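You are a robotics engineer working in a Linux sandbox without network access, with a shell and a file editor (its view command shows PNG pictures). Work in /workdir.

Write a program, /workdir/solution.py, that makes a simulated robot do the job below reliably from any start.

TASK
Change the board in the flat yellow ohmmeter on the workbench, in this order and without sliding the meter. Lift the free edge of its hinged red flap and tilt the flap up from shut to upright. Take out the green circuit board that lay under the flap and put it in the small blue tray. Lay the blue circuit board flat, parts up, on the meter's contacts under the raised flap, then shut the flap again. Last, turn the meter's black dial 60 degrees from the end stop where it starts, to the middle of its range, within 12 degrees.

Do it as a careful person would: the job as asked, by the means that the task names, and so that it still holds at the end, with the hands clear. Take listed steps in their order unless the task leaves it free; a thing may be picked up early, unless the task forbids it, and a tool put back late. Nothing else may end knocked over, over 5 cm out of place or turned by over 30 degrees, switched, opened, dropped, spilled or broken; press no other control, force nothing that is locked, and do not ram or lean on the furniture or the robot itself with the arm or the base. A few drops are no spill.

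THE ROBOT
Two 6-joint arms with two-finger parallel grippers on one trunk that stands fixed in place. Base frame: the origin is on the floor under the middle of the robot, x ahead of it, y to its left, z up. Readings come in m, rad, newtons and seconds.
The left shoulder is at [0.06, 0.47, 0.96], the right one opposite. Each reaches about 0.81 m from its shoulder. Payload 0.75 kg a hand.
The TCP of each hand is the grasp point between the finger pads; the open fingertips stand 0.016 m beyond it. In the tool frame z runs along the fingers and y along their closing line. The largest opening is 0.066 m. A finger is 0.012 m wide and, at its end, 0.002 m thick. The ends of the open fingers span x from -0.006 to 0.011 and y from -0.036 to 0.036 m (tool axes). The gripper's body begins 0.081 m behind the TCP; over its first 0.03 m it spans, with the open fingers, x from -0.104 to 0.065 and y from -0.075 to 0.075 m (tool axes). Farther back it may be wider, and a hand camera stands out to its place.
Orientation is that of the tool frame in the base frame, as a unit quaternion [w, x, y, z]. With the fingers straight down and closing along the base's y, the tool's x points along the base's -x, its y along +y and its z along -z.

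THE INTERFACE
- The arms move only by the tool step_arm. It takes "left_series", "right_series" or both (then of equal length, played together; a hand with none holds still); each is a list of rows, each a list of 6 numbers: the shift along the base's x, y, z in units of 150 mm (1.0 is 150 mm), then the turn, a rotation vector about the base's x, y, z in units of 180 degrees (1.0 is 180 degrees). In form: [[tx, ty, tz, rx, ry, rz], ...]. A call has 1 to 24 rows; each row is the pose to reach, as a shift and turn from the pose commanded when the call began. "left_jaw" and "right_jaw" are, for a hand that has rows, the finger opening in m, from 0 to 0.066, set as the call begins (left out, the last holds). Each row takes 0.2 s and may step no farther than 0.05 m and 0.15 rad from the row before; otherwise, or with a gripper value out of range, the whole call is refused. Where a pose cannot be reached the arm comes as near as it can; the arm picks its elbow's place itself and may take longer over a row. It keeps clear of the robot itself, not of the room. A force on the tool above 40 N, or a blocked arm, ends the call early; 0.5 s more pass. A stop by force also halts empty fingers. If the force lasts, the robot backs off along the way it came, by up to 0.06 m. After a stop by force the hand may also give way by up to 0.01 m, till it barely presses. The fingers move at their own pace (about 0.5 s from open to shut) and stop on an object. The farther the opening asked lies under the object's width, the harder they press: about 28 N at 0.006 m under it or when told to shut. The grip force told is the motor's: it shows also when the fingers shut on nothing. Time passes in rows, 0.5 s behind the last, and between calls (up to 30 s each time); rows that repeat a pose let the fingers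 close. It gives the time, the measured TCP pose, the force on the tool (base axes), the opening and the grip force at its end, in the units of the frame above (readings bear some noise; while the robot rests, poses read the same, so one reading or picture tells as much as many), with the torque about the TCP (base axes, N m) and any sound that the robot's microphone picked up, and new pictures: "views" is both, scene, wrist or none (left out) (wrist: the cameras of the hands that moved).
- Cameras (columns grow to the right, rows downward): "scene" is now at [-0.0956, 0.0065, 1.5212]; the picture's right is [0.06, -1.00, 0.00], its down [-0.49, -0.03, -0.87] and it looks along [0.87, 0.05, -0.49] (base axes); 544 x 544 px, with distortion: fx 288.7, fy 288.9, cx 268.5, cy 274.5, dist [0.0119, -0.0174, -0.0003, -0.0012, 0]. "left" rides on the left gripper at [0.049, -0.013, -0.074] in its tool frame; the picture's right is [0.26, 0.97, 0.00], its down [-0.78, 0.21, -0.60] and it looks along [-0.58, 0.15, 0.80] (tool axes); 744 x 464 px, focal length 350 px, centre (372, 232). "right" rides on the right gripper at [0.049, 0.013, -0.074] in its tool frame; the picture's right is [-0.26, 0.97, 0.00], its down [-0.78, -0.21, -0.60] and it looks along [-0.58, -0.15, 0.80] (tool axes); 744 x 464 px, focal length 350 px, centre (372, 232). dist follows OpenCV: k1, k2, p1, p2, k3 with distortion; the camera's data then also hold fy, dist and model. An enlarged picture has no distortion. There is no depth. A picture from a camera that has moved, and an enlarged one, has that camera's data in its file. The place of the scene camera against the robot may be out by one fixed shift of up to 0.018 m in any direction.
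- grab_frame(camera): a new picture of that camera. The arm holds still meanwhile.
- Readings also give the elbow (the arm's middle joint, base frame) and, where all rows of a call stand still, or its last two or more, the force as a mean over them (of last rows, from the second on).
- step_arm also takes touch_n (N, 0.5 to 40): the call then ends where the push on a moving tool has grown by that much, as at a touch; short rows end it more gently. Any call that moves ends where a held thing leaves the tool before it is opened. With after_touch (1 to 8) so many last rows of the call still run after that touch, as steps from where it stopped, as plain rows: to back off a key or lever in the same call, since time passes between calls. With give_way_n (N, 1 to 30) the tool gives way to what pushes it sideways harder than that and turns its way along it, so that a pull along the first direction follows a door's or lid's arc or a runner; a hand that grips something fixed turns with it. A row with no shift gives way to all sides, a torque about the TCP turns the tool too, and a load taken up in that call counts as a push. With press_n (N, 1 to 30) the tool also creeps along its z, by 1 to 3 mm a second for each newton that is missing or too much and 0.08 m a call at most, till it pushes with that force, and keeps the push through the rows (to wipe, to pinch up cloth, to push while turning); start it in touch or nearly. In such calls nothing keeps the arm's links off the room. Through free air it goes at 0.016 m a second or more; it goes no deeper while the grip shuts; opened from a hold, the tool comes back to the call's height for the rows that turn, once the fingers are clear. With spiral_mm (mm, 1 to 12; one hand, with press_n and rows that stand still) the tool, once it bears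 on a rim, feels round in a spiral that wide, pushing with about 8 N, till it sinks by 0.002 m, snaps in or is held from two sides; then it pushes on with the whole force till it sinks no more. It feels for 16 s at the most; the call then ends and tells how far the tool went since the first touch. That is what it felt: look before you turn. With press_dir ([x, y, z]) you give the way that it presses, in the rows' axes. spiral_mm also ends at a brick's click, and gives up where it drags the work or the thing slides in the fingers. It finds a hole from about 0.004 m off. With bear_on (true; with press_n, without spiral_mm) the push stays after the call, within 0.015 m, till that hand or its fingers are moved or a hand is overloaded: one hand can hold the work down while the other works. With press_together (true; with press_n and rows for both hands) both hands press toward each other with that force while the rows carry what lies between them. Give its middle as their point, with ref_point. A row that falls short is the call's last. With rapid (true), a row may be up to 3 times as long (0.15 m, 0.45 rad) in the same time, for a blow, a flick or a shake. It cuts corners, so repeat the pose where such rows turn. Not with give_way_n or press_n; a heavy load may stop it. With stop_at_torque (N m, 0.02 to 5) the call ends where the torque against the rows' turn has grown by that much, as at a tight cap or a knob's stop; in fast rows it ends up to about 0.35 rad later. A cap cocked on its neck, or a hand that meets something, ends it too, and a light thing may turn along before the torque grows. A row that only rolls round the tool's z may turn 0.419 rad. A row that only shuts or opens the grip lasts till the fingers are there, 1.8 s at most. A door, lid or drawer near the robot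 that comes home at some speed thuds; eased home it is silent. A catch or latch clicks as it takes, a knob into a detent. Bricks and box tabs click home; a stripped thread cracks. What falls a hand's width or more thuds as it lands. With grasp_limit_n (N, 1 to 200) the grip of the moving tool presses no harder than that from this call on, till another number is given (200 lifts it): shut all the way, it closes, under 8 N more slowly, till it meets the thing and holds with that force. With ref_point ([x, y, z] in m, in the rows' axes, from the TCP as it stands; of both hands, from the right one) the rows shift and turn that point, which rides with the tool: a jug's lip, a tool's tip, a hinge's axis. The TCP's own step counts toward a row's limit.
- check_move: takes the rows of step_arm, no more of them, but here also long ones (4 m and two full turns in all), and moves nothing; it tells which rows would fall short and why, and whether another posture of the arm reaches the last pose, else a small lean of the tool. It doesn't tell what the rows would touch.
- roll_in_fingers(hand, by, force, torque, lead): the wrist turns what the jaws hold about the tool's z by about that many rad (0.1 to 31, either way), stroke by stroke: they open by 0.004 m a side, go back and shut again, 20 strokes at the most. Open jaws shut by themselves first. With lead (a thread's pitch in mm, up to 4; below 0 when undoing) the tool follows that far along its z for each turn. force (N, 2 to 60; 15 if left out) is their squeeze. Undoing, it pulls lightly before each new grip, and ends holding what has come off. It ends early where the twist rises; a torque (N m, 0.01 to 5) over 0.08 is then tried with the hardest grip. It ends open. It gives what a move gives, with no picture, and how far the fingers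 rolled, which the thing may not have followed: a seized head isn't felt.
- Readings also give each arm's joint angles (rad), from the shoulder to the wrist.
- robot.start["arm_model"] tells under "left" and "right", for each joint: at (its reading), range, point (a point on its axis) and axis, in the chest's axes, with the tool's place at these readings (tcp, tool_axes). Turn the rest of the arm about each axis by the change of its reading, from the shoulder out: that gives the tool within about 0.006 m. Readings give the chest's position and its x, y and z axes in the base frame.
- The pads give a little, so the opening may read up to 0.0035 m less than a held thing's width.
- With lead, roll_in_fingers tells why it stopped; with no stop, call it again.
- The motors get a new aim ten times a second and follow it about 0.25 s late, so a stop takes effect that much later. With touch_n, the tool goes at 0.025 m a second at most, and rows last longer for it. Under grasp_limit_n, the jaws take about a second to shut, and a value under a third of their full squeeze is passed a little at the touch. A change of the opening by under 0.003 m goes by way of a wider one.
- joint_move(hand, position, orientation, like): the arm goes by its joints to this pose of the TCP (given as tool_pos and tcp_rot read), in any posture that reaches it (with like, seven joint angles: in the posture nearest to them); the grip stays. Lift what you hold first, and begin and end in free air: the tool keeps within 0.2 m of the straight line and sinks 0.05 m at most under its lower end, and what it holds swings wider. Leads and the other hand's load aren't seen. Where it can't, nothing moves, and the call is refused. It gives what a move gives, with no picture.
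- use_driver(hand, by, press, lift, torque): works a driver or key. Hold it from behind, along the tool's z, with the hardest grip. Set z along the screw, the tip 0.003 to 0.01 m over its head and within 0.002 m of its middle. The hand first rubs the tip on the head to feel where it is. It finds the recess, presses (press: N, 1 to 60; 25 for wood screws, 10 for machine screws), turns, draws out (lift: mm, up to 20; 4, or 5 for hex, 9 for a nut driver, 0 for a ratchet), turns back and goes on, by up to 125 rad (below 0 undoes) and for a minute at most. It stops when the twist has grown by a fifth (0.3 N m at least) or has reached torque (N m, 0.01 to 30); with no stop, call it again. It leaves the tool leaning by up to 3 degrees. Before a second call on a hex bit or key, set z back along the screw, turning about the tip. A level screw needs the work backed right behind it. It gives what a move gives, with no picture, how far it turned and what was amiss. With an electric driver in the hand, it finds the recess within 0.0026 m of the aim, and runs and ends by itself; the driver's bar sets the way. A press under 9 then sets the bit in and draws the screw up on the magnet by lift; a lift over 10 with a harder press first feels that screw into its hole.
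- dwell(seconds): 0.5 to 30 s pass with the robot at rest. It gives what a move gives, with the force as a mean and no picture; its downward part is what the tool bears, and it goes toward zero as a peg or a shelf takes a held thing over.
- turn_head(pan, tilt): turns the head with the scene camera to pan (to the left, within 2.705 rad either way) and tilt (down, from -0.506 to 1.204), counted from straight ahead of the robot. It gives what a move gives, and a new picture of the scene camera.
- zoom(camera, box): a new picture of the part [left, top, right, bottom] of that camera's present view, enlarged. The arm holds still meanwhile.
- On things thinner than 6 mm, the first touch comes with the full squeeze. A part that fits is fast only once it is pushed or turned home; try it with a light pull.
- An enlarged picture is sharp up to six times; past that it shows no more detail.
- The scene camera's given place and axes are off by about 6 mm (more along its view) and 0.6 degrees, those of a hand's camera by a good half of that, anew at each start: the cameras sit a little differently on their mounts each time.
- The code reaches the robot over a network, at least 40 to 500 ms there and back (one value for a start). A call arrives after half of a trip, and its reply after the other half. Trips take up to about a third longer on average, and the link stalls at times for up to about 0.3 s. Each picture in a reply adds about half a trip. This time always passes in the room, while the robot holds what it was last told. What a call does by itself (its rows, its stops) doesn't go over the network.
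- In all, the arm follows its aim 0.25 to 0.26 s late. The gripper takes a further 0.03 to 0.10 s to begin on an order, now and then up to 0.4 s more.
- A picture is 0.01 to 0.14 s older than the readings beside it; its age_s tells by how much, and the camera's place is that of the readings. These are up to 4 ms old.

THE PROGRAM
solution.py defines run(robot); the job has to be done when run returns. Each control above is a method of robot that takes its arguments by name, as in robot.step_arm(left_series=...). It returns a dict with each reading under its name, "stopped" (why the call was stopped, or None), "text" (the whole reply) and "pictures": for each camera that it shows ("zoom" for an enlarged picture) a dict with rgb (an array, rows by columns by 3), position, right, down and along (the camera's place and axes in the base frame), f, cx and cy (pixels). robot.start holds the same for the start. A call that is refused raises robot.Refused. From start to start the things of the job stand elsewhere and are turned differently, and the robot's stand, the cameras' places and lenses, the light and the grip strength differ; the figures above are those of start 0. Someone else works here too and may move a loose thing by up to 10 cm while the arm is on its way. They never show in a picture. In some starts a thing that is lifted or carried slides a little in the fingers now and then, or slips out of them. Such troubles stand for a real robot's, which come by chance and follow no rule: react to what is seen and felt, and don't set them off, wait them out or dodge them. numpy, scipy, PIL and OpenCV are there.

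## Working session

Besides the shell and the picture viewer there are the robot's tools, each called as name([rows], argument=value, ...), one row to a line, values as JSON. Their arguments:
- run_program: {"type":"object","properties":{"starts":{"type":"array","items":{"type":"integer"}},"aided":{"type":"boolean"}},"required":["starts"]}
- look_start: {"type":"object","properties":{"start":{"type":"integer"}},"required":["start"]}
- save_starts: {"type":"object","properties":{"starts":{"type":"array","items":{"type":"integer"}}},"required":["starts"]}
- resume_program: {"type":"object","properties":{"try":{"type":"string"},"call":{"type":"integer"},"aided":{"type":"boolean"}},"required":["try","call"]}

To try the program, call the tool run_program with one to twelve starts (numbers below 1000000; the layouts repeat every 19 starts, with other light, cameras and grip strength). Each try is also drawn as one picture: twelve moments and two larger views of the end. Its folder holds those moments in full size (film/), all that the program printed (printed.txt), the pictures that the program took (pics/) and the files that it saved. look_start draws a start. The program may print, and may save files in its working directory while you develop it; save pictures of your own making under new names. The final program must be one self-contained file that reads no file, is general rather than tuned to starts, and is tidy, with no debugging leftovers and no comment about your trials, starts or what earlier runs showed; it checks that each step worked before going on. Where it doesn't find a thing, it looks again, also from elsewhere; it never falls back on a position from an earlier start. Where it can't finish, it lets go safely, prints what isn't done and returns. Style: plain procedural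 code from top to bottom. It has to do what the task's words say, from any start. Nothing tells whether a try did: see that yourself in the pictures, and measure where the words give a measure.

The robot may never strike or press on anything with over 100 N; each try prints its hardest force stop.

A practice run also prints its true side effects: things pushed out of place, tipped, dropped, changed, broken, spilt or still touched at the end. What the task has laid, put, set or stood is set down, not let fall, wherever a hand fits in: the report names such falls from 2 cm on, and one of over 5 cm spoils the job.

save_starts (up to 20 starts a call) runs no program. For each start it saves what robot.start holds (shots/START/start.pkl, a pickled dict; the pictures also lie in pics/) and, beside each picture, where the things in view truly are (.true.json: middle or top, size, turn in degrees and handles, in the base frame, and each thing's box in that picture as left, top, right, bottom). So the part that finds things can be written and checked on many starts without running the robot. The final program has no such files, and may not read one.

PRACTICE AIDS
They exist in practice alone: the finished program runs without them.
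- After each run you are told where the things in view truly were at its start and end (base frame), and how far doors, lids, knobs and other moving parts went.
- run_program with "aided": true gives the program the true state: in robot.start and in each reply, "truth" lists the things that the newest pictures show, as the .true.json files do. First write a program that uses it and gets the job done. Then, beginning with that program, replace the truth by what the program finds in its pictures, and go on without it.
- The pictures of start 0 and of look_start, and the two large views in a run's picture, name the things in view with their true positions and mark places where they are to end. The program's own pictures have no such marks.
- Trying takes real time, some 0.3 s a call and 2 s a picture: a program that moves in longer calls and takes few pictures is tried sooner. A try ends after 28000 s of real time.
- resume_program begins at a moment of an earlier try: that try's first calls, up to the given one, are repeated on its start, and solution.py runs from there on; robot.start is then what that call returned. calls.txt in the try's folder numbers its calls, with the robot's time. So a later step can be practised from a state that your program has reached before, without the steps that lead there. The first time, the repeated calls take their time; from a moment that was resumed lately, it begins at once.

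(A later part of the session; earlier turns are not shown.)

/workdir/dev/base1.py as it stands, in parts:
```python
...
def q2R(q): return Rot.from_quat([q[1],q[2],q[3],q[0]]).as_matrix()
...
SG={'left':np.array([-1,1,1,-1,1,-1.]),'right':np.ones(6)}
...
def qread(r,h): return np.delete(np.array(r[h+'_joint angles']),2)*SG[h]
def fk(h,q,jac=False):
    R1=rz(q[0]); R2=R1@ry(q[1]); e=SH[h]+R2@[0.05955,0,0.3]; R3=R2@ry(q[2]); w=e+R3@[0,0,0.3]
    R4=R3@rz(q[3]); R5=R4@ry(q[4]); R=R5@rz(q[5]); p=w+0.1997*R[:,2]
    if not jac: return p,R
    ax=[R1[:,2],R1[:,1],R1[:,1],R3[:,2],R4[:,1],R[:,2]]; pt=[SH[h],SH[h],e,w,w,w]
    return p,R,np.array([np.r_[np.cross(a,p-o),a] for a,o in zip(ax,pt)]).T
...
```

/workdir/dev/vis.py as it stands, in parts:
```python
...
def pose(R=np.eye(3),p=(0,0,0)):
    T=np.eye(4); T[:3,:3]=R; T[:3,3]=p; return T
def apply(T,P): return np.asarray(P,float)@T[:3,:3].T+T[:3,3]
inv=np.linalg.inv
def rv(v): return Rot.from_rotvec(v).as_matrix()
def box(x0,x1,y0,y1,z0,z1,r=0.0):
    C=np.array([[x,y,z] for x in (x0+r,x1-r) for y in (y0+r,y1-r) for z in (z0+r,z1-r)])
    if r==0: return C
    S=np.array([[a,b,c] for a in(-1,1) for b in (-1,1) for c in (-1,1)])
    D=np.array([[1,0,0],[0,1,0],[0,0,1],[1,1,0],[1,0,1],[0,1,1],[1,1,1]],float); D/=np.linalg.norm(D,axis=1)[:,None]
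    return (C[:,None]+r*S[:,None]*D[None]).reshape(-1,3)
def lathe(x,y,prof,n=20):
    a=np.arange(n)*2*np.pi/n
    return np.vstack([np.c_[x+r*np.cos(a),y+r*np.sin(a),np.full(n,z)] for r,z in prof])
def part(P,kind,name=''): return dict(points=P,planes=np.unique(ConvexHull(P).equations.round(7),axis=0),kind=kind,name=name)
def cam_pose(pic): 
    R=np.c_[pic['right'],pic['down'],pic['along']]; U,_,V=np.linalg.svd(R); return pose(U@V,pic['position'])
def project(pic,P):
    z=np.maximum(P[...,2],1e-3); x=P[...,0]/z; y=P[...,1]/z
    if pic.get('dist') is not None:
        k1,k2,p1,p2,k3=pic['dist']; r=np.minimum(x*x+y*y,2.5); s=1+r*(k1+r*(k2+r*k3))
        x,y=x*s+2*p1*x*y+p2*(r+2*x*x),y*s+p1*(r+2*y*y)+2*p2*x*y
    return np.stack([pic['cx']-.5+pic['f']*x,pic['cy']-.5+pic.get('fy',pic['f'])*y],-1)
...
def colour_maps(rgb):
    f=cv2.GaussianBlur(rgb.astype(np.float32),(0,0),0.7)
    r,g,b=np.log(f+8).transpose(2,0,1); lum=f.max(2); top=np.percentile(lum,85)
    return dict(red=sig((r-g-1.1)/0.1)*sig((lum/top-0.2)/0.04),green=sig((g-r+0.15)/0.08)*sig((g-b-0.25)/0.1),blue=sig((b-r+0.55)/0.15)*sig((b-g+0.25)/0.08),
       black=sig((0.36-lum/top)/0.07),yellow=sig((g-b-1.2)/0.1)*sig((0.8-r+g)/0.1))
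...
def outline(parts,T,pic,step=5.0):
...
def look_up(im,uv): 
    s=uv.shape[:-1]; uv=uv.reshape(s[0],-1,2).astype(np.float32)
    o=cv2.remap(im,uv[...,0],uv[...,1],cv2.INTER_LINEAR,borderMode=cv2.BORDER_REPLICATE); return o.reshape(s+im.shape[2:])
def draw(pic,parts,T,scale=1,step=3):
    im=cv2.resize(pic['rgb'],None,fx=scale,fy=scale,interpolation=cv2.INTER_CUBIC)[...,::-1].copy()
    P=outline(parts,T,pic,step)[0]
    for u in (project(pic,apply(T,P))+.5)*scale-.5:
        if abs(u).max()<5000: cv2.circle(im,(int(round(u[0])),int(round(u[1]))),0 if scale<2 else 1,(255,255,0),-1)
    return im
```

View /tmp/a.png

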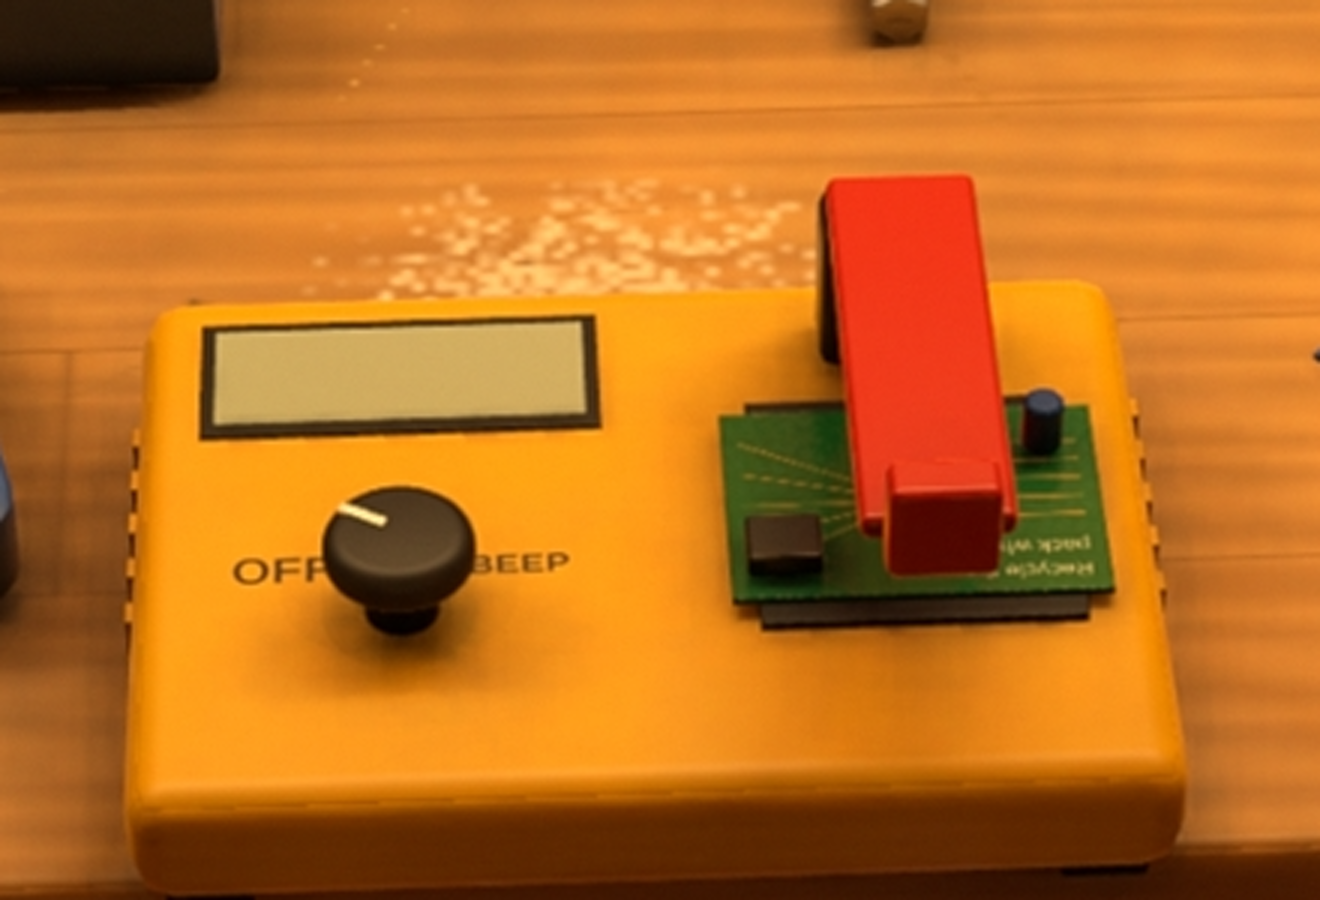

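```bash
cd /workdir; cat >> dev/vis.py <<'EOF'
# ---------------- finger mask (rough)
def finger_mask(pic,hand):
    m=np.zeros(pic['rgb'].shape[:2],np.uint8)
    a=np.array([[266,188],[292,222],[250,464],[0,464],[0,325],[80,305]]); b=np.array([[475,135],[744,165],[744,464],[640,464],[477,178]])
    for P in (a,b):
        if hand=='left': P=np.c_[743-P[:,0],P[:,1]]
        cv2.fillPoly(m,[P.astype(np.int32)],1)
    return m
def valid(pic,uv,mask):
    h,w=pic['rgb'].shape[:2]; ok=(uv[...,0]>3)&(uv[...,0]<w-4)&(uv[...,1]>3)&(uv[...,1]<h-4)
    if mask is not None: ok&=mask[np.clip(uv[...,1],0,h-1).astype(int),np.clip(uv[...,0],0,w-1).astype(int)]==0
    return ok
def nudge(T,d,c): 
    R=rv(d[:3]); return pose(R,c-R@c+d[3:])@T
def coarse(parts,T,pic,maps,mask,reach=90):
    P,N,K=outline(parts,T,pic,7)[:3]; kinds=np.array([parts[k]['kind'] for k in K]); c=apply(T,P).mean(0)
    g=np.arange(-reach,reach+1,3.); D=np.stack(np.meshgrid(g,g),-1).reshape(-1,2); best=(-1e9,T)
    bl={k:cv2.GaussianBlur(maps[k],(0,0),2) for k in set(kinds)}; ok=np.ones(pic['rgb'].shape[:2],np.float32) if mask is None else 1-cv2.dilate(mask,np.ones((7,7))).astype(np.float32)
    ok[:2]=ok[-2:]=0; ok[:,:2]=ok[:,-2:]=0
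    for s in (-0.1,0,0.1):
      for a in (-0.06,0,0.06):
        T1=nudge(T,np.r_[a*c/np.linalg.norm(c),s*c],c); uv=project(pic,apply(T1,P)); sc=0
        for k in bl:
            u=uv[kinds==k][:,None]+D; n=N[kinds==k][:,None]*3
            sc=sc+(np.maximum(look_up(bl[k],u-n)-look_up(bl[k],u+n),0)*look_up(ok,u)).sum(0)*{'black':0.5,'yellow':0.3}.get(k,1)
        i=sc.argmax()
        if sc[i]>best[0]:
            c2=c+np.r_[D[i]*c[2]/pic['f'],0]; w=np.cross(c,c2)/np.linalg.norm(c)/np.linalg.norm(c2)
            best=(sc[i],nudge(T1,np.r_[0,0,0,D[i]*c[2]*(1+s)/pic['f'],0],c))
    return best[1]
def match(parts,T,pic,maps,mask,reach,step=5):
    o=outline(parts,T,pic,step); P,N,K=o[:3]; uv=project(pic,apply(T,P)); ok=valid(pic,uv,mask)
    o=[x[ok] for x in o]; P,N,K=o[:3]; uv=uv[ok]
    s=np.arange(-reach-2,reach+2.1,0.5); line=uv[:,None]+N[:,None]*s[:,None]; kinds=np.array([parts[k]['kind'] for k in K])
    m=np.zeros(line.shape[:2],np.float32)
    for k in set(kinds): m[kinds==k]=look_up(maps[k],line[kinds==k])
    col=look_up(cv2.GaussianBlur(pic['rgb'].astype(np.float32),(0,0),0.6),line)
    drop=m[:,:-8]-m[:,8:]; grad=np.linalg.norm(col[:,3:-5]-col[:,5:-3],axis=2); s=s[4:-4]
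    sc=np.maximum(drop,0)*np.sqrt(grad)*np.exp(-0.5*(s/reach)**2)*valid(pic,line[:,4:-4],mask)
    i=sc.argmax(1); n=np.arange(len(i)); good=(drop[n,i]>0.3)&(i>0)&(i<len(s)-1)
    w=np.where(np.abs(s-s[i][:,None])<=1.6,grad,0); w=np.maximum(w-0.5*w.max(1,keepdims=True),0)+1e-9
    d=(w*s).sum(1)/w.sum(1)
    return o,uv+N*d[:,None],good,d
def refine(parts,T,pic,maps,mask,T0=None,sd=(0.1,0.1,0.1,0.03,0.03,0.03),reaches=(14,10,7,5,4,3,3)):
    for reach in reaches:
        o,hit,good,d=match(parts,T,pic,maps,mask,reach); P,N,hit=o[0][good],o[1][good],hit[good]
        if len(P)<10: return T,0,None
        for it in range(4):
            C=apply(T,P); c=C.mean(0); uv=project(pic,C); e=((hit-uv)*N).sum(1)
            G=np.stack([((project(pic,C+1e-5*a)-uv)*N).sum(1)/1e-5 for a in np.eye(3)],1)
            J=np.c_[np.cross(C-c,G),G]; w=1/(1+(e/(0.25*reach))**2)**2/(0.3*reach)**2
            H=J.T@(J*w[:,None]); T=nudge(T,np.linalg.solve(H+np.diag(1/np.array(sd)**2),J.T@(w*e)),c)
    return T,(np.abs(e)<1.2).sum()/len(good),H
EOF
cat > dev/model.py <<'EOF'
from vis import *
G0=dict(br=0.007,bz0=0.002,px0=-0.029,px1=0.028,py=0.028,ox0=0.040,ox1=0.060,oy=0.014,oz=0.064,fx0=-0.054,fx1=0.056,fy=0.014,fz0=0.066,fz1=0.074,
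 tx0=-0.060,tx1=-0.046,ty=0.0102,tz0=0.068,tz1=0.088,dx0=0.023,dx1=0.055,dy0=0.007,dy1=0.083,dz=0.0326,kr=0.0138,kz0=0.048,kz1=0.060,kr0=0.011,kr1=0.011,sr=0.007,
 gx=0.0,gy=-0.05,bt=0.0016,cx=0.026,cy=0.016,cr=0.0037,cz=0.013,hx0=-0.032,hx1=-0.018,hy0=-0.019,hy1=-0.008,hz=0.006,fr=0.002,tr=0.002,orr=0.002)
def board_parts(g,kind,T=np.eye(4)):
    return [part(apply(T,box(-0.035,0.035,-0.025,0.025,0,g['bt'])),kind,'pcb'),part(apply(T,lathe(g['cx'],g['cy'],[(g['cr'],g['bt']),(g['cr'],g['cz']-0.001),(g['cr']-0.001,g['cz'])])),'dark','cap'),
            part(apply(T,box(g['hx0'],g['hx1'],g['hy0'],g['hy1'],g['bt'],g['hz'])),'dark','chip')]
def meter_parts(g,board='green'):
    y=-0.05
    P=[part(box(-0.07,0.07,-0.095,0.095,g['bz0'],0.032,g['br']),'yellow','body'),part(box(g['px0'],g['px1'],y-g['py'],y+g['py'],0.032,0.034),'black','pad'),
       part(box(g['ox0'],g['ox1'],y-g['oy'],y+g['oy'],0.030,g['oz'],g['orr']),'black','post'),part(box(g['fx0'],g['fx1'],y-g['fy'],y+g['fy'],g['fz0'],g['fz1'],g['fr']),'red','flap'),
       part(box(g['tx0'],g['tx1'],y-g['ty'],y+g['ty'],g['tz0'],g['tz1'],g['tr']),'red','tab'),part(box(g['dx0'],g['dx1'],g['dy0'],g['dy1'],0.032,g['dz']),'black','disp'),
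       part(lathe(-0.022,0.045,[(g['kr0'],g['kz0']),(g['kr'],g['kz0']+0.003),(g['kr'],g['kz1']-0.003),(g['kr1'],g['kz1'])]),'black','knob'),part(lathe(-0.022,0.045,[(g['sr'],0.032),(g['sr'],g['kz0'])]),'black','stem')]
    if board: P+=board_parts(g,board,pose(rv([0,0,-np.pi/2]),(g['gx'],g['gy'],0.034)))
    return P
EOF
cat > dev/t2.py <<'EOF'
import sys,pickle,time; sys.path.insert(0,'dev')
from model import *
np.set_printoptions(precision=1,suppress=True)
PICS=pickle.load(open('runs/006_start0/pics.pkl','rb'))
M=pose(p=(0.608,-0.038,0.8)); parts=meter_parts(G0); out={}; ims=[]
for i in [1,4,5,6,7,8,9,10,11,12,13,14,15,19,20,21,22,23]:
    tag,h,k,pic,r=PICS[i]; T0=inv(cam_pose(pic))@M; t=time.time()
    maps=colour_maps(pic['rgb']); maps['dark']=maps['green']*-1+1; mask=finger_mask(pic,h) if h else None
    T=coarse(parts,T0,pic,maps,mask); T,fr,H=refine(parts,T,pic,maps,mask); out[i]=T
    C=M@inv(T); D=C@inv(cam_pose(pic))
    print(i,h,'%.2f'%fr,'dpos',(C[:3,3]-pic['position'])*1000,'drot',np.degrees(Rot.from_matrix(D[:3,:3]).as_rotvec()),'%.2fs'%(time.time()-t))
    if h: ims.append(draw(pic,parts,T,step=2)[:330])
pickle.dump(out,open('/tmp/poses.pkl','wb'))
ims=[cv2.resize(i,None,fx=0.7,fy=0.7,interpolation=cv2.INTER_AREA) for i in ims+[ims[0]*0]]
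cv2.imwrite('/tmp/a.png',np.vstack([np.hstack(ims[j:j+3]) for j in range(0,18,3)]))
EOF
python3 dev/t2.py
```

```text
1 None 0.58 dpos [-14.8  -7.6 -14.8] drot [-0.3 -1.3  0.1] 3.41s
4 right 0.54 dpos [-9.3 -3.2  5.3] drot [ 1.3  1.3 -3.3] 1.63s
5 right 0.50 dpos [ -9.1 -10.7   2.1] drot [ 2.8  1.6 -2.9] 1.56s
6 right 0.45 dpos [-8.3 -9.3 -1. ] drot [ 2.9  1.5 -3.3] 1.69s
7 right 0.39 dpos [-8.8 -6.4  1.7] drot [ 2.3  1.8 -3.7] 2.34s
8 right 0.35 dpos [-2.7 -8.3  1.9] drot [ 1.6  2.2 -2.8] 1.74s
9 right 0.44 dpos [-6.1 -8.4  3.4] drot [ 2.9  1.7 -2.3] 1.70s
10 right 0.41 dpos [ 11.7 -13.   -5. ] drot [ 2.7  2.1 -1. ] 2.67s
11 right 0.48 dpos [ -9.7 -18.5  -0.3] drot [ 2.7  2.1 -1.5] 2.33s
12 right 0.53 dpos [-8.2 -5.7 -0.8] drot [ 2.2  1.7 -2.9] 2.14s
13 right 0.56 dpos [-8.4 -2.5 -2.9] drot [ 2.2  1.1 -2.9] 1.85s
14 right 0.43 dpos [-6.9 -7.8  1.9] drot [ 1.6  2.3 -3.1] 3.15s
15 right 0.59 dpos [-10.1  -4.3  -1.8] drot [ 2.2  0.7 -2.8] 0.95s
19 right 0.57 dpos [  6.5 -10.6  15.2] drot [ 4.2  3.4 -2.5] 3.00s
20 left 0.41 dpos [-1.9 -0.8 -3.2] drot [ 1.7 -1.9 -2.1] 1.45s
21 left 0.41 dpos [0.5 0.5 1.9] drot [ 2.5 -1.4 -4. ] 1.59s
22 left 0.34 dpos [-3.  -2.4 -4.5] drot [ 2.5 -2.8 -3.5] 1.87s
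23 left 0.59 dpos [-2.1 -5.6  0.7] drot [ 2.9 -2.4 -2.9] 2.21s
```

View /tmp/a.png

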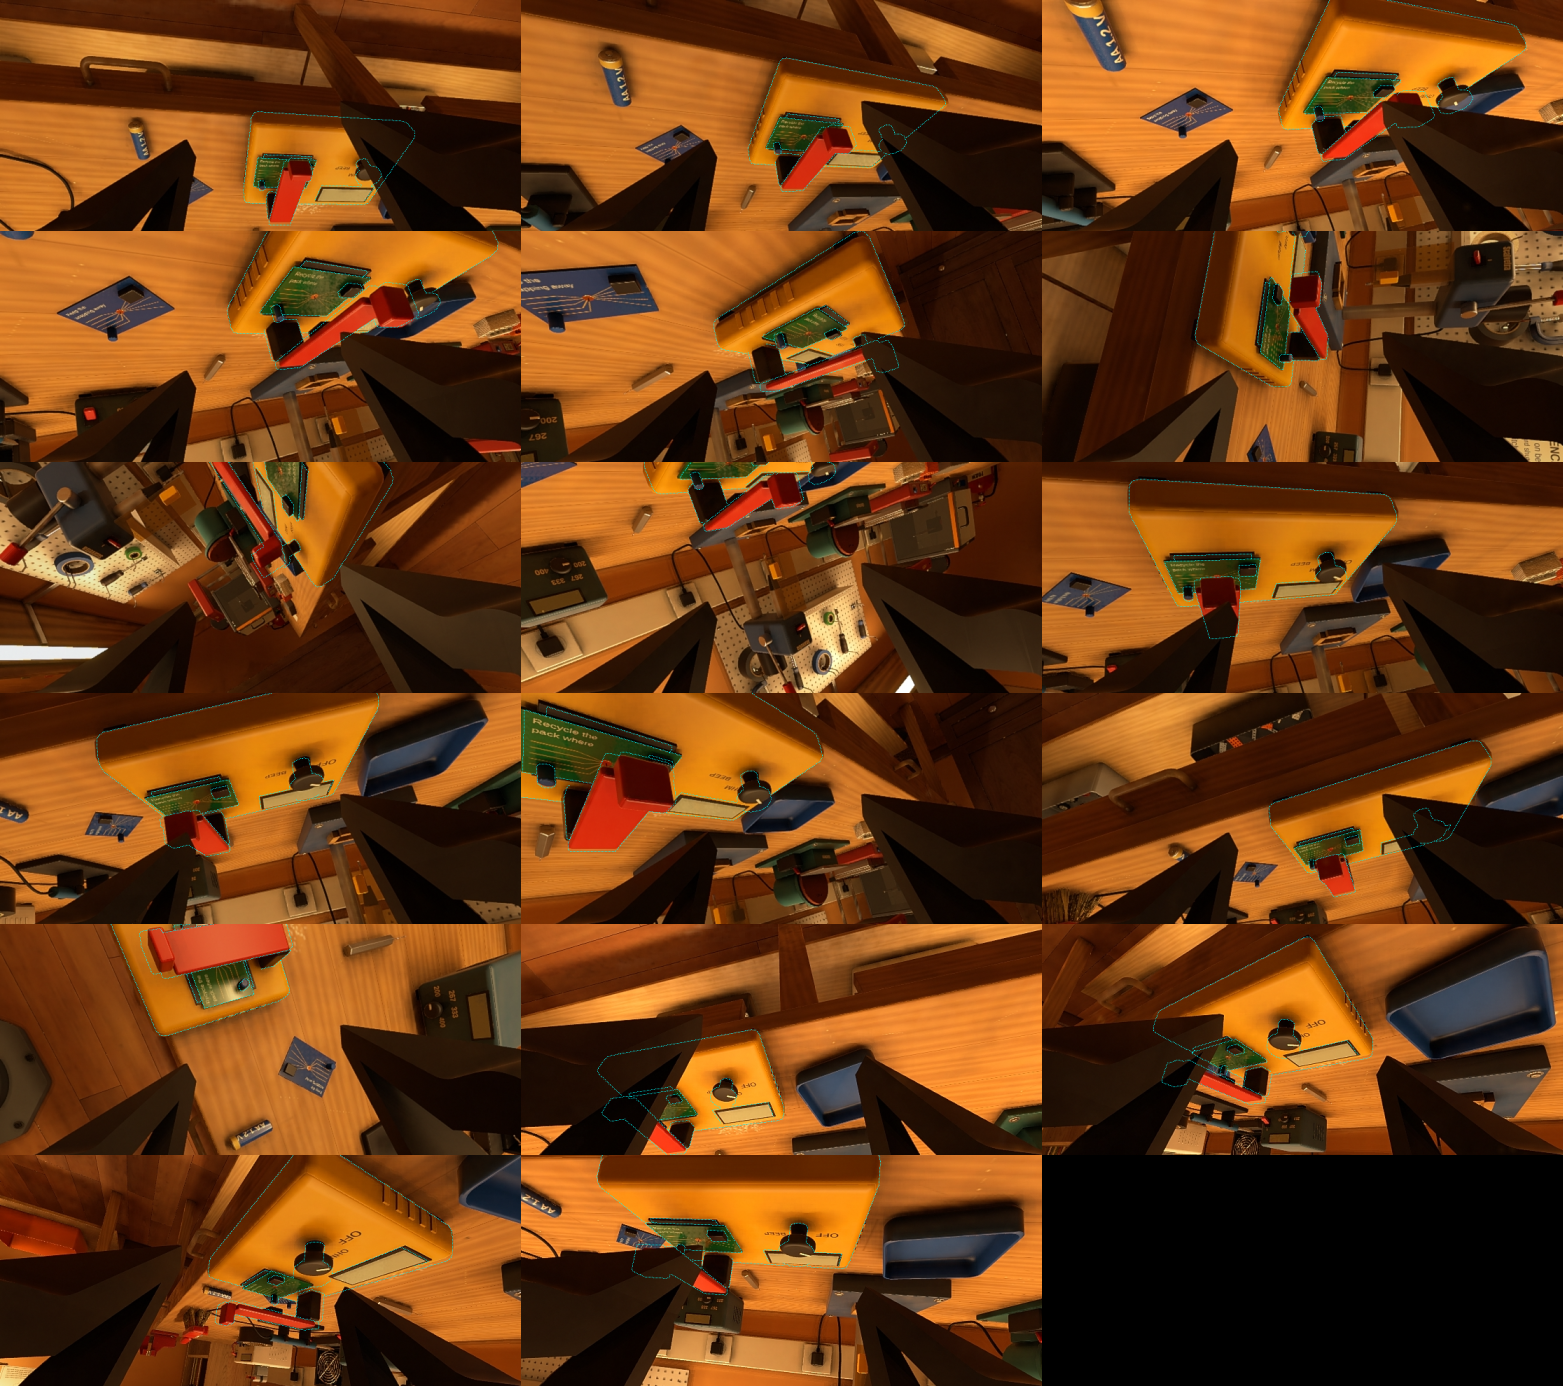

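```bash
cd /workdir; cat > dev/t3.py <<'EOF'
import sys,pickle,time; sys.path.insert(0,'dev')
import model, vis
from model import *
np.set_printoptions(precision=1,suppress=True,linewidth=150)
PICS=pickle.load(open('runs/006_start0/pics.pkl','rb')); Ts=pickle.load(open('/tmp/poses.pkl','rb'))
g=dict(G0); keys=[k for k in g if k not in('gx','gy')]; ids=list(Ts)
MAPS={}
for i in ids:
    m=colour_maps(PICS[i][3]['rgb']); m['dark']=(1-m['green'])*np.maximum(m['black'],m['blue']); MAPS[i]=m
def pts(g): 
    old=model.part; model.part=lambda P,k,n='':P; o=meter_parts(g); model.part=old; return o
for reach in (10,8,7,6,5,4,4,3,3,3,3,3):
    parts=meter_parts(g); base=pts(g); dP=[]
    for k in keys:
        g2=dict(g); g2[k]+=1e-5; dP.append([(a-b)/1e-5 for a,b in zip(pts(g2),base)])
    n=len(keys); H=np.zeros((n+6*len(ids),)*2); b=np.zeros(len(H)); cs={}; E=[]
    for j,i in enumerate(ids):
        tag,h,k,pic,r=PICS[i]; T=Ts[i]; o,hit,good,d=match(parts,T,pic,MAPS[i],finger_mask(pic,h) if h else None,reach,3)
        P,N,K,A,B,t=[x[good] for x in o]; e=d[good]; C=apply(T,P); c=cs[i]=C.mean(0); uv=project(pic,C)
        Gd=np.stack([((project(pic,C+1e-5*a)-uv)*N).sum(1)/1e-5 for a in np.eye(3)],1); Go=Gd@T[:3,:3]
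        J=np.zeros((len(P),len(H))); J[:,n+6*j:n+6*j+6]=np.c_[np.cross(C-c,Gd),Gd]
        for m in range(n):
            for kk in set(K):
                s=K==kk; D=dP[m][kk]
                if D.any(): J[s,m]=((D[A[s]]*(1-t[s,None])+D[B[s]]*t[s,None])*Go[s]).sum(1)
        w=1/(1+(e/(0.35*reach))**2)**2; H+=J.T@(J*w[:,None]); b+=J.T@(w*e); E.append(e)
    H+=np.diag([1/0.0007**2]*n+[1/0.05**2]*6*len(ids)); x=np.linalg.solve(H,b)
    for m,k in enumerate(keys): g[k]+=x[m]
    for j,i in enumerate(ids): Ts[i]=nudge(Ts[i],x[n+6*j:n+6*j+6],cs[i])
    E=np.concatenate(E); print(reach,len(E),np.median(abs(E)))
sd=np.sqrt(np.diag(np.linalg.inv(H)))
print(' '.join('%s=%.1f(%.1f)'%(k,g[k]*1000,sd[m]*1000) for m,k in enumerate(keys)))
pickle.dump((g,Ts),open('dev/fit0.pkl','wb'))
parts=meter_parts(g)
a=draw(PICS[1][3],parts,Ts[1],2,3)[200:800,100:900]; b=draw(PICS[7][3],parts,Ts[7],2,3)[0:600,600:1400]
c=draw(PICS[14][3],parts,Ts[14],2,3)[0:500,0:800]; d=draw(PICS[22][3],parts,Ts[22],2,3)[100:600,400:1200]
cv2.imwrite('/tmp/a.png',np.vstack([np.hstack([a,b]),np.hstack([c,d])]))
EOF
python3 dev/t3.py
```

```text
10 7137 0.7866782668265779
8 7285 0.4239293053303784
7 7257 0.3473869837579322
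6 7205 0.32406661589580854
5 7142 0.3162909117573082
4 7067 0.2996262796161846
4 7043 0.29248966378272645
3 6978 0.28039970480533394
3 6975 0.2769296604582136
3 6971 0.2727264388208332
3 6964 0.2685326934363381
3 6963 0.2725683895482774
br=8.8(0.1) bz0=3.0(0.1) px0=-31.4(0.1) px1=29.0(0.2) py=29.8(0.1) ox0=38.2(0.2) ox1=57.1(0.3) oy=13.4(0.1) oz=64.7(0.3) fx0=-50.0(0.4) fx1=49.1(0.2) fy=14.0(0.1) fz0=67.0(0.1) fz1=72.7(0.1) tx0=-56.3(0.1) tx1=-46.2(0.2) ty=10.0(0.1) tz0=67.0(0.1) tz1=87.5(0.1) dx0=25.5(0.2) dx1=57.6(0.7) dy0=7.1(0.1) dy1=83.0(0.1) dz=31.7(0.1) kr=13.0(0.3) kz0=44.7(0.1) kz1=61.8(0.3) kr0=13.8(0.1) kr1=8.9(0.6) sr=6.7(0.1) bt=1.3(0.1) cx=25.0(0.1) cy=13.1(0.1) cr=3.6(0.1) cz=12.9(0.1) hx0=-31.6(0.1) hx1=-18.4(0.1) hy0=-20.3(0.1) hy1=-9.2(0.2) hz=6.1(0.1) fr=2.1(0.2) tr=2.2(0.2) orr=2.7(0.3)
```

View /tmp/a.png

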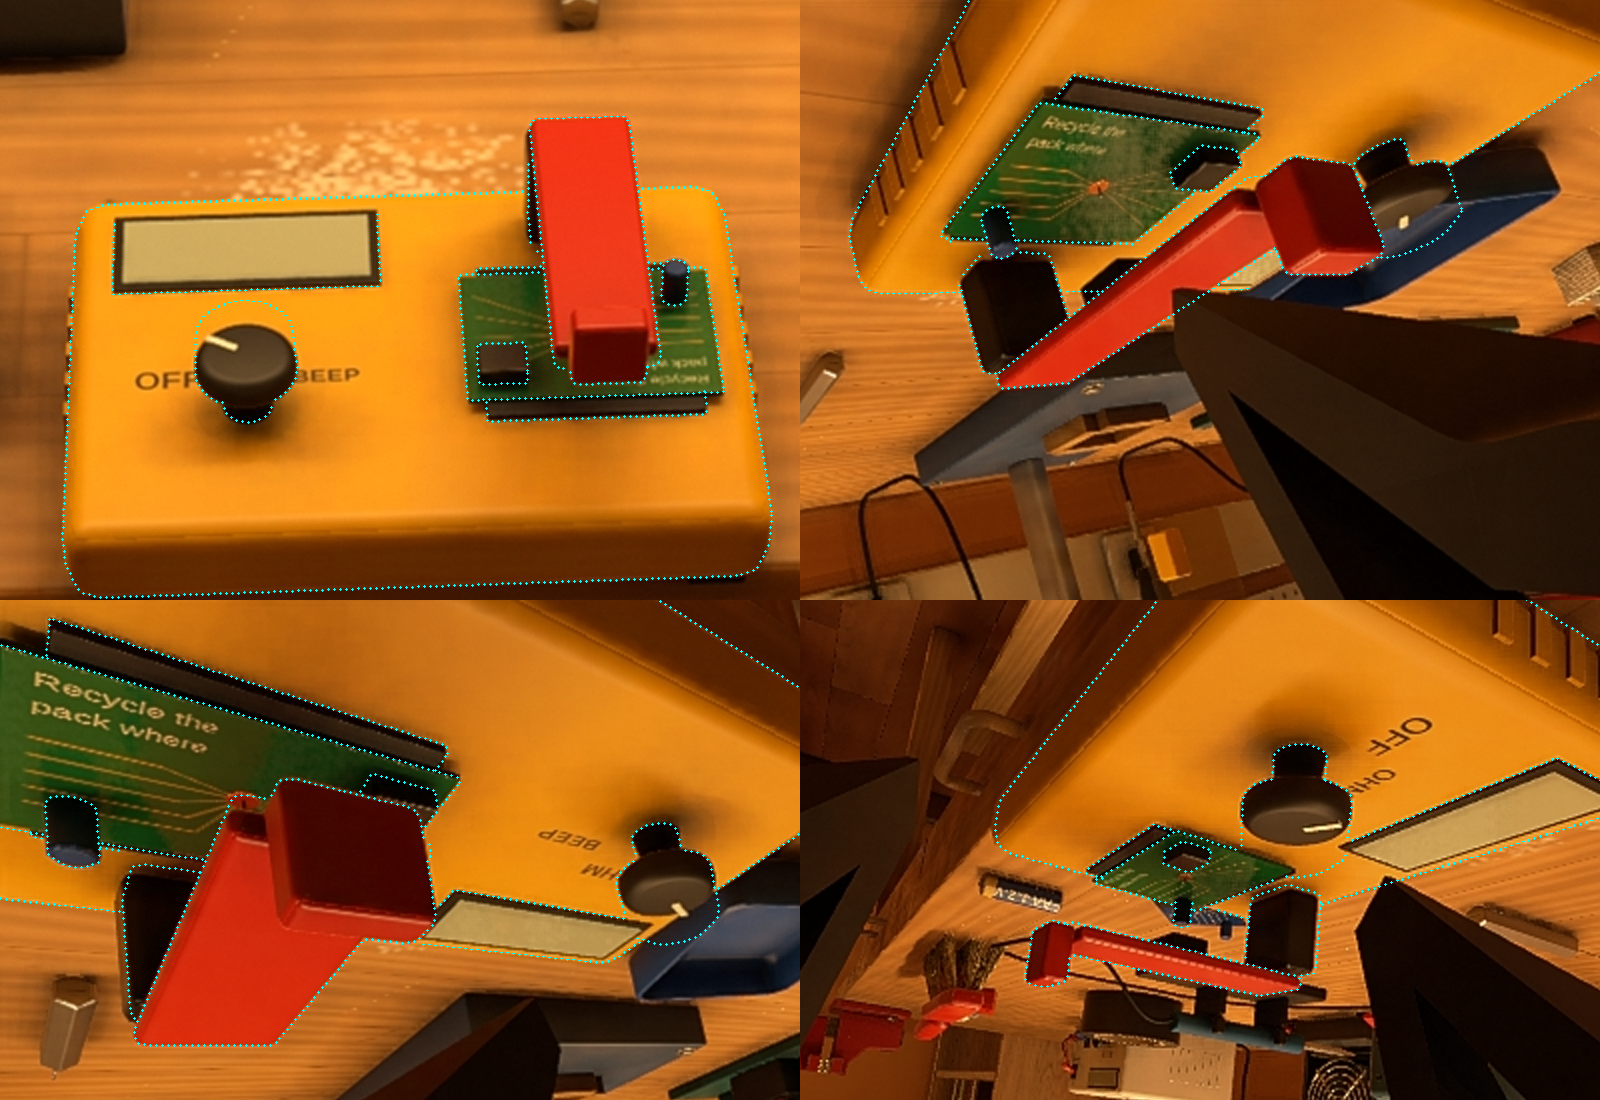

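```bash
cd /workdir; sed -i "s/^g=dict(G0); keys=.*/g,Ts=pickle.load(open('dev\/fit0.pkl','rb')); g.update(kz0=0.043,kz1=0.053,kr=0.0138,kr0=0.012,kr1=0.011); keys=list(g); ids=list(Ts)/; s/dev\/fit0.pkl','wb'/dev\/fit1.pkl','wb'/" dev/t3.py; python3 dev/t3.py | tail -2
cat > dev/t4.py <<'EOF'
import sys,pickle,time; sys.path.insert(0,'dev')
from model import *
from base1 import fk,qread,q2R,SG
from scipy.optimize import least_squares
np.set_printoptions(precision=1,suppress=True,linewidth=150)
PICS=pickle.load(open('runs/006_start0/pics.pkl','rb')); g,Ts=pickle.load(open('dev/fit1.pkl','rb'))
M=pose(p=(0.608,-0.038,0.8))
for h in('right','left'):
    ids=[i for i in Ts if PICS[i][1]==h]
    D=[]
    for i in ids:
        tag,_,k,pic,r=PICS[i]; Tr=pose(q2R(r[h+'_tcp_rot']),r[h+'_tool_pos']); X=inv(Tr)@cam_pose(pic); q=qread(r,h)
        Tt=M@inv(Ts[i])@inv(X); D.append((q,Tr,Tt))
        print(i,q.round(2).tolist(),'dTCP',(Tt[:3,3]-Tr[:3,3])*1000,'rot',np.degrees(Rot.from_matrix(Tt[:3,:3]@Tr[:3,:3].T).as_rotvec()),'tool',np.degrees(Rot.from_matrix(Tr[:3,:3].T@Tt[:3,:3]).as_rotvec()))
    print(X.round(4).tolist())
    def res(x,mode,show=False):
        o=[]
        for q,Tr,Tt in D:
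            p,R=fk(h,q); p2,R2=fk(h,q+x[:6]); P=pose(R2,p2)@inv(pose(R,p))@Tr@pose(rv(x[6:9]),x[9:12]); P=pose(rv(x[12:15]),x[15:18])@P
            e=np.r_[(Tt[:3,3]-P[:3,3])*1000,np.degrees(Rot.from_matrix(Tt[:3,:3]@P[:3,:3].T).as_rotvec())]
            if show: print('  ',e)
            o.append(e*[1,1,1,4,4,4])
        return np.r_[np.concatenate(o),x/mode]
    for mode in ([0.05]*6+[0.006]*3+[0.003]*3+[1e-5]*6,[0.05]*6+[0.05]*3+[0.01]*3+[0.05]*3+[0.02]*3):
        s=least_squares(res,np.zeros(18),args=(np.array(mode),)); print(h,s.x*1000,s.cost); res(s.x,np.array(mode),True)
EOF
python3 dev/t4.py
```

```text
3 7101 0.2017901252775193
br=8.2(0.1) bz0=4.4(0.1) px0=-30.1(0.1) px1=29.9(0.2) py=29.9(0.1) ox0=39.2(0.2) ox1=57.5(0.3) oy=13.5(0.1) oz=65.0(0.3) fx0=-44.4(0.2) fx1=50.0(0.2) fy=14.1(0.1) fz0=67.2(0.1) fz1=72.9(0.1) tx0=-54.8(0.1) tx1=-44.9(0.2) ty=9.9(0.1) tz0=67.4(0.1) tz1=87.9(0.1) dx0=26.0(0.2) dx1=57.6(0.7) dy0=7.1(0.1) dy1=83.1(0.1) dz=31.9(0.1) kr=14.1(0.1) kz0=44.7(0.2) kz1=51.6(0.2) kr0=13.2(0.1) kr1=12.7(0.2) sr=6.3(0.1) gx=1.5(0.1) gy=-50.1(0.0) bt=1.4(0.1) cx=25.0(0.1) cy=12.7(0.1) cr=3.6(0.1) cz=13.0(0.1) hx0=-31.7(0.1) hx1=-18.5(0.1) hy0=-20.8(0.1) hy1=-9.9(0.2) hz=6.3(0.1) fr=2.2(0.2) tr=2.0(0.2) orr=2.5(0.3)
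4 [0.71, 0.46, 1.23, -0.05, 1.29, 0.29] dTCP [-5.7 -5.6  2.7] rot [ 1.5  1.7 -3. ] tool [-1.5  0.9  3.3]
5 [0.62, 0.39, 1.5, -0.0, 0.82, 0.0] dTCP [-4.5 -7.5  0.9] rot [ 2.   1.9 -3.1] tool [-1.2  0.4  4. ]
6 [0.55, 0.41, 1.66, 0.1, 0.4, -0.14] dTCP [-3.5 -9.3 -0.6] rot [ 2.4  2.1 -3. ] tool [-0.6  0.3  4.3]
7 [0.49, 0.47, 1.61, 0.45, 0.35, -0.58] dTCP [-1.9 -9.6 -0.8] rot [ 2.5  2.2 -2.9] tool [-0.4  0.1  4.4]
8 [0.27, 0.62, 1.45, 0.99, 0.81, -1.57] dTCP [ 1.5 -9.8  1.3] rot [ 1.9  2.5 -2.7] tool [-0.1 -0.9  4.1]
9 [0.48, 0.44, 2.1, -0.58, -0.76, 1.72] dTCP [-0.2 -7.8  1.8] rot [ 2.5  2.3 -2.2] tool [-0.3 -1.3  3.9]
10 [0.48, 0.44, 2.09, -0.58, -0.75, -1.06] dTCP [  7.8 -14.6   1.9] rot [ 2.1  2.4 -2.7] tool [0.4 1.6 3.8]
11 [0.48, 0.31, 2.05, -0.79, -0.52, 0.58] dTCP [  2.1 -11.1  -2.1] rot [ 2.4  2.6 -2.3] tool [ 0.9 -0.2  4.1]
12 [0.83, 0.54, 1.4, -0.35, 0.58, 0.53] dTCP [-3.3 -8.8 -2.1] rot [ 2.3  2.2 -2.9] tool [-0.6  0.8  4.2]
13 [0.95, 0.65, 1.25, -0.76, 0.8, 1.19] dTCP [-4.1 -7.9 -3.9] rot [ 2.5  1.8 -2.6] tool [-0.2  1.4  3.8]
14 [0.66, 0.57, 1.4, 0.56, 0.52, -0.79] dTCP [  0.2 -10.    0.3] rot [ 1.8  2.8 -2.8] tool [-0.5 -0.2  4.3]
15 [0.93, 0.53, 1.38, -0.5, 0.98, 1.16] dTCP [-6.2 -5.4 -2. ] rot [ 2.1  1.5 -3.1] tool [-0.3  1.5  3.8]
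19 [0.52, 0.39, 1.5, 0.1, 0.57, 1.94] dTCP [ 2.5 -5.1 11.5] rot [ 3.9  3.8 -2.4] tool [2.1 1.9 5.3]
[[-0.2542, -0.7767, -0.5763, 0.0492], [0.9672, -0.2041, -0.1515, 0.0128], [0.0001, -0.5959, 0.8031, -0.0734], [0.0, 0.0, 0.0, 1.0]]
right [-14.6  -6.1   6.5  29.6   1.5  38.9  -3.3   6.3   0.6   5.6   0.2  -2.8   0.    0.    0.    0.   -0.    0. ] 106.46191006205689
   [ 0.2 -0.9  0.  -0.1 -0.1  0.3]
   [ 0.5 -0.4 -0.1  0.1 -0.   0.2]
   [ 0.2 -0.4 -0.3  0.1 -0.   0.3]
   [ 0.8  0.  -0.6  0.1  0.   0.3]
   [ 0.8  0.5 -0.8  0.1  0.2  0.2]
   [-0.4  0.1 -0.5  0.2  0.1  0.3]
   [-0.2  0.8  0.7  0.2  0.1  0.5]
   [0.4 0.5 0.  0.2 0.1 0.4]
   [-0.2 -0.4 -0.8  0.1 -0.1  0.2]
   [-0.6 -0.8 -0.7  0.1 -0.1  0.4]
   [ 0.2  0.  -0.4  0.   0.1  0.1]
   [-0.7 -0.9 -0.7 -0.  -0.2  0.2]
   [ 3.2 -3.8  6.2  1.2  2.3  0.6]
right [-9.1 11.6 -0.7 28.2  0.6 19.6  4.   5.8 23.1  5.8  1.2 -1.8 11.1 -4.   4.2  4.   3.5  7.6] 66.47409573090219
   [-0.   0.3 -0.   0.1 -0.1 -0.1]
   [-0.   0.3 -0.1  0.1 -0.  -0. ]
   [-0.4 -0.4 -0.2  0.  -0.1  0.1]
   [ 0.3 -0.1 -0.2 -0.  -0.1  0.1]
   [ 0.7  0.7  0.2 -0.2  0.1  0.1]
   [-1.3  0.3 -2.   0.  -0.5 -0.2]
   [-1.2  1.5  1.  -0.6  0.   0. ]
   [-0.2  0.7 -0.5 -0.1 -0.2  0.2]
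   [ 0.6 -0.2 -1.2  0.1 -0.1  0. ]
   [ 0.1 -0.5 -1.1  0.1 -0.2  0.2]
   [ 1.2  0.5 -0.5 -0.1  0.1 -0. ]
   [-0.6 -0.1 -1.1  0.1 -0.2 -0.1]
   [ 0.8 -3.1  5.8  0.8  1.6  0.1]
20 [-0.77, 0.57, 1.05, 0.06, 1.36, -0.34] dTCP [ 1.9 -3.4  0. ] rot [ 2.9 -2.1 -2.9] tool [-3.  -0.7  3.4]
21 [-0.71, 0.54, 1.37, 0.01, 0.65, -0.01] dTCP [-1.5 -7.  -0.7] rot [ 3.3 -2.7 -3.4] tool [-1.7  0.1  5.2]
22 [-0.57, 0.62, 1.35, -0.75, 0.68, 1.13] dTCP [-5.3 -6.9 -5.6] rot [ 3.1 -3.  -3.4] tool [-0.5  2.   5.1]
23 [-0.94, 0.66, 1.28, 0.74, 0.72, -1.12] dTCP [-1.3 -9.6  3.3] rot [ 3.3 -2.7 -3.4] tool [-0.5 -1.8  5.1]
[[0.2566, -0.7754, -0.5769, 0.0489], [0.9665, 0.2067, 0.1521, -0.0126], [0.0013, -0.5967, 0.8025, -0.0735], [0.0, 0.0, 0.0, 1.0]]
left [-19.8   9.5 -12.   55.3   1.8  30.9  -5.3   3.9   0.4  -0.8  -1.    0.4   0.   -0.   -0.    0.   -0.    0. ] 3.211017503537862
   [-0.3 -0.3  0.7 -0.   0.2  0.1]
   [-0.1 -0.   0.2 -0.  -0.1  0.1]
   [ 0.1 -0.4 -0.3  0.1 -0.1  0.1]
   [ 0.3  0.3 -0.4  0.1 -0.1 -0.1]
left [-10.3  -1.5   1.2  54.9  -0.6  17.8  -1.3   1.6  17.7  -0.3  -0.1   0.5   3.2   0.3  -3.2  -2.7  -2.2  -1.5] 1.476270339906449
   [0.1 0.1 0.4 0.  0.2 0.1]
   [ 0.1 -0.1  0.2 -0.  -0.1  0.1]
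   [-0.3 -0.1 -0.3 -0.  -0.1 -0. ]
   [ 0.   0.2 -0.2 -0.  -0.  -0.1]
```

```bash
cd /workdir; cat > dev/t5.py <<'EOF'
import sys,pickle,time; sys.path.insert(0,'dev')
from model import *
PICS=pickle.load(open('runs/006_start0/pics.pkl','rb'))
o=[]
for h in('right','left'):
    A=np.array([p[3]['rgb'] for p in PICS if p[1]==h]).astype(float)
    m=np.percentile(A,70,axis=0); m=(255*(m/255)**0.5).astype(np.uint8)
    o.append(cv2.resize(m[120:330,170:590],None,fx=3,fy=3,interpolation=cv2.INTER_CUBIC)[...,::-1])
cv2.imwrite('/tmp/a.png',np.vstack(o))
EOF
python3 dev/t5.py
```

```text
(no output)
```

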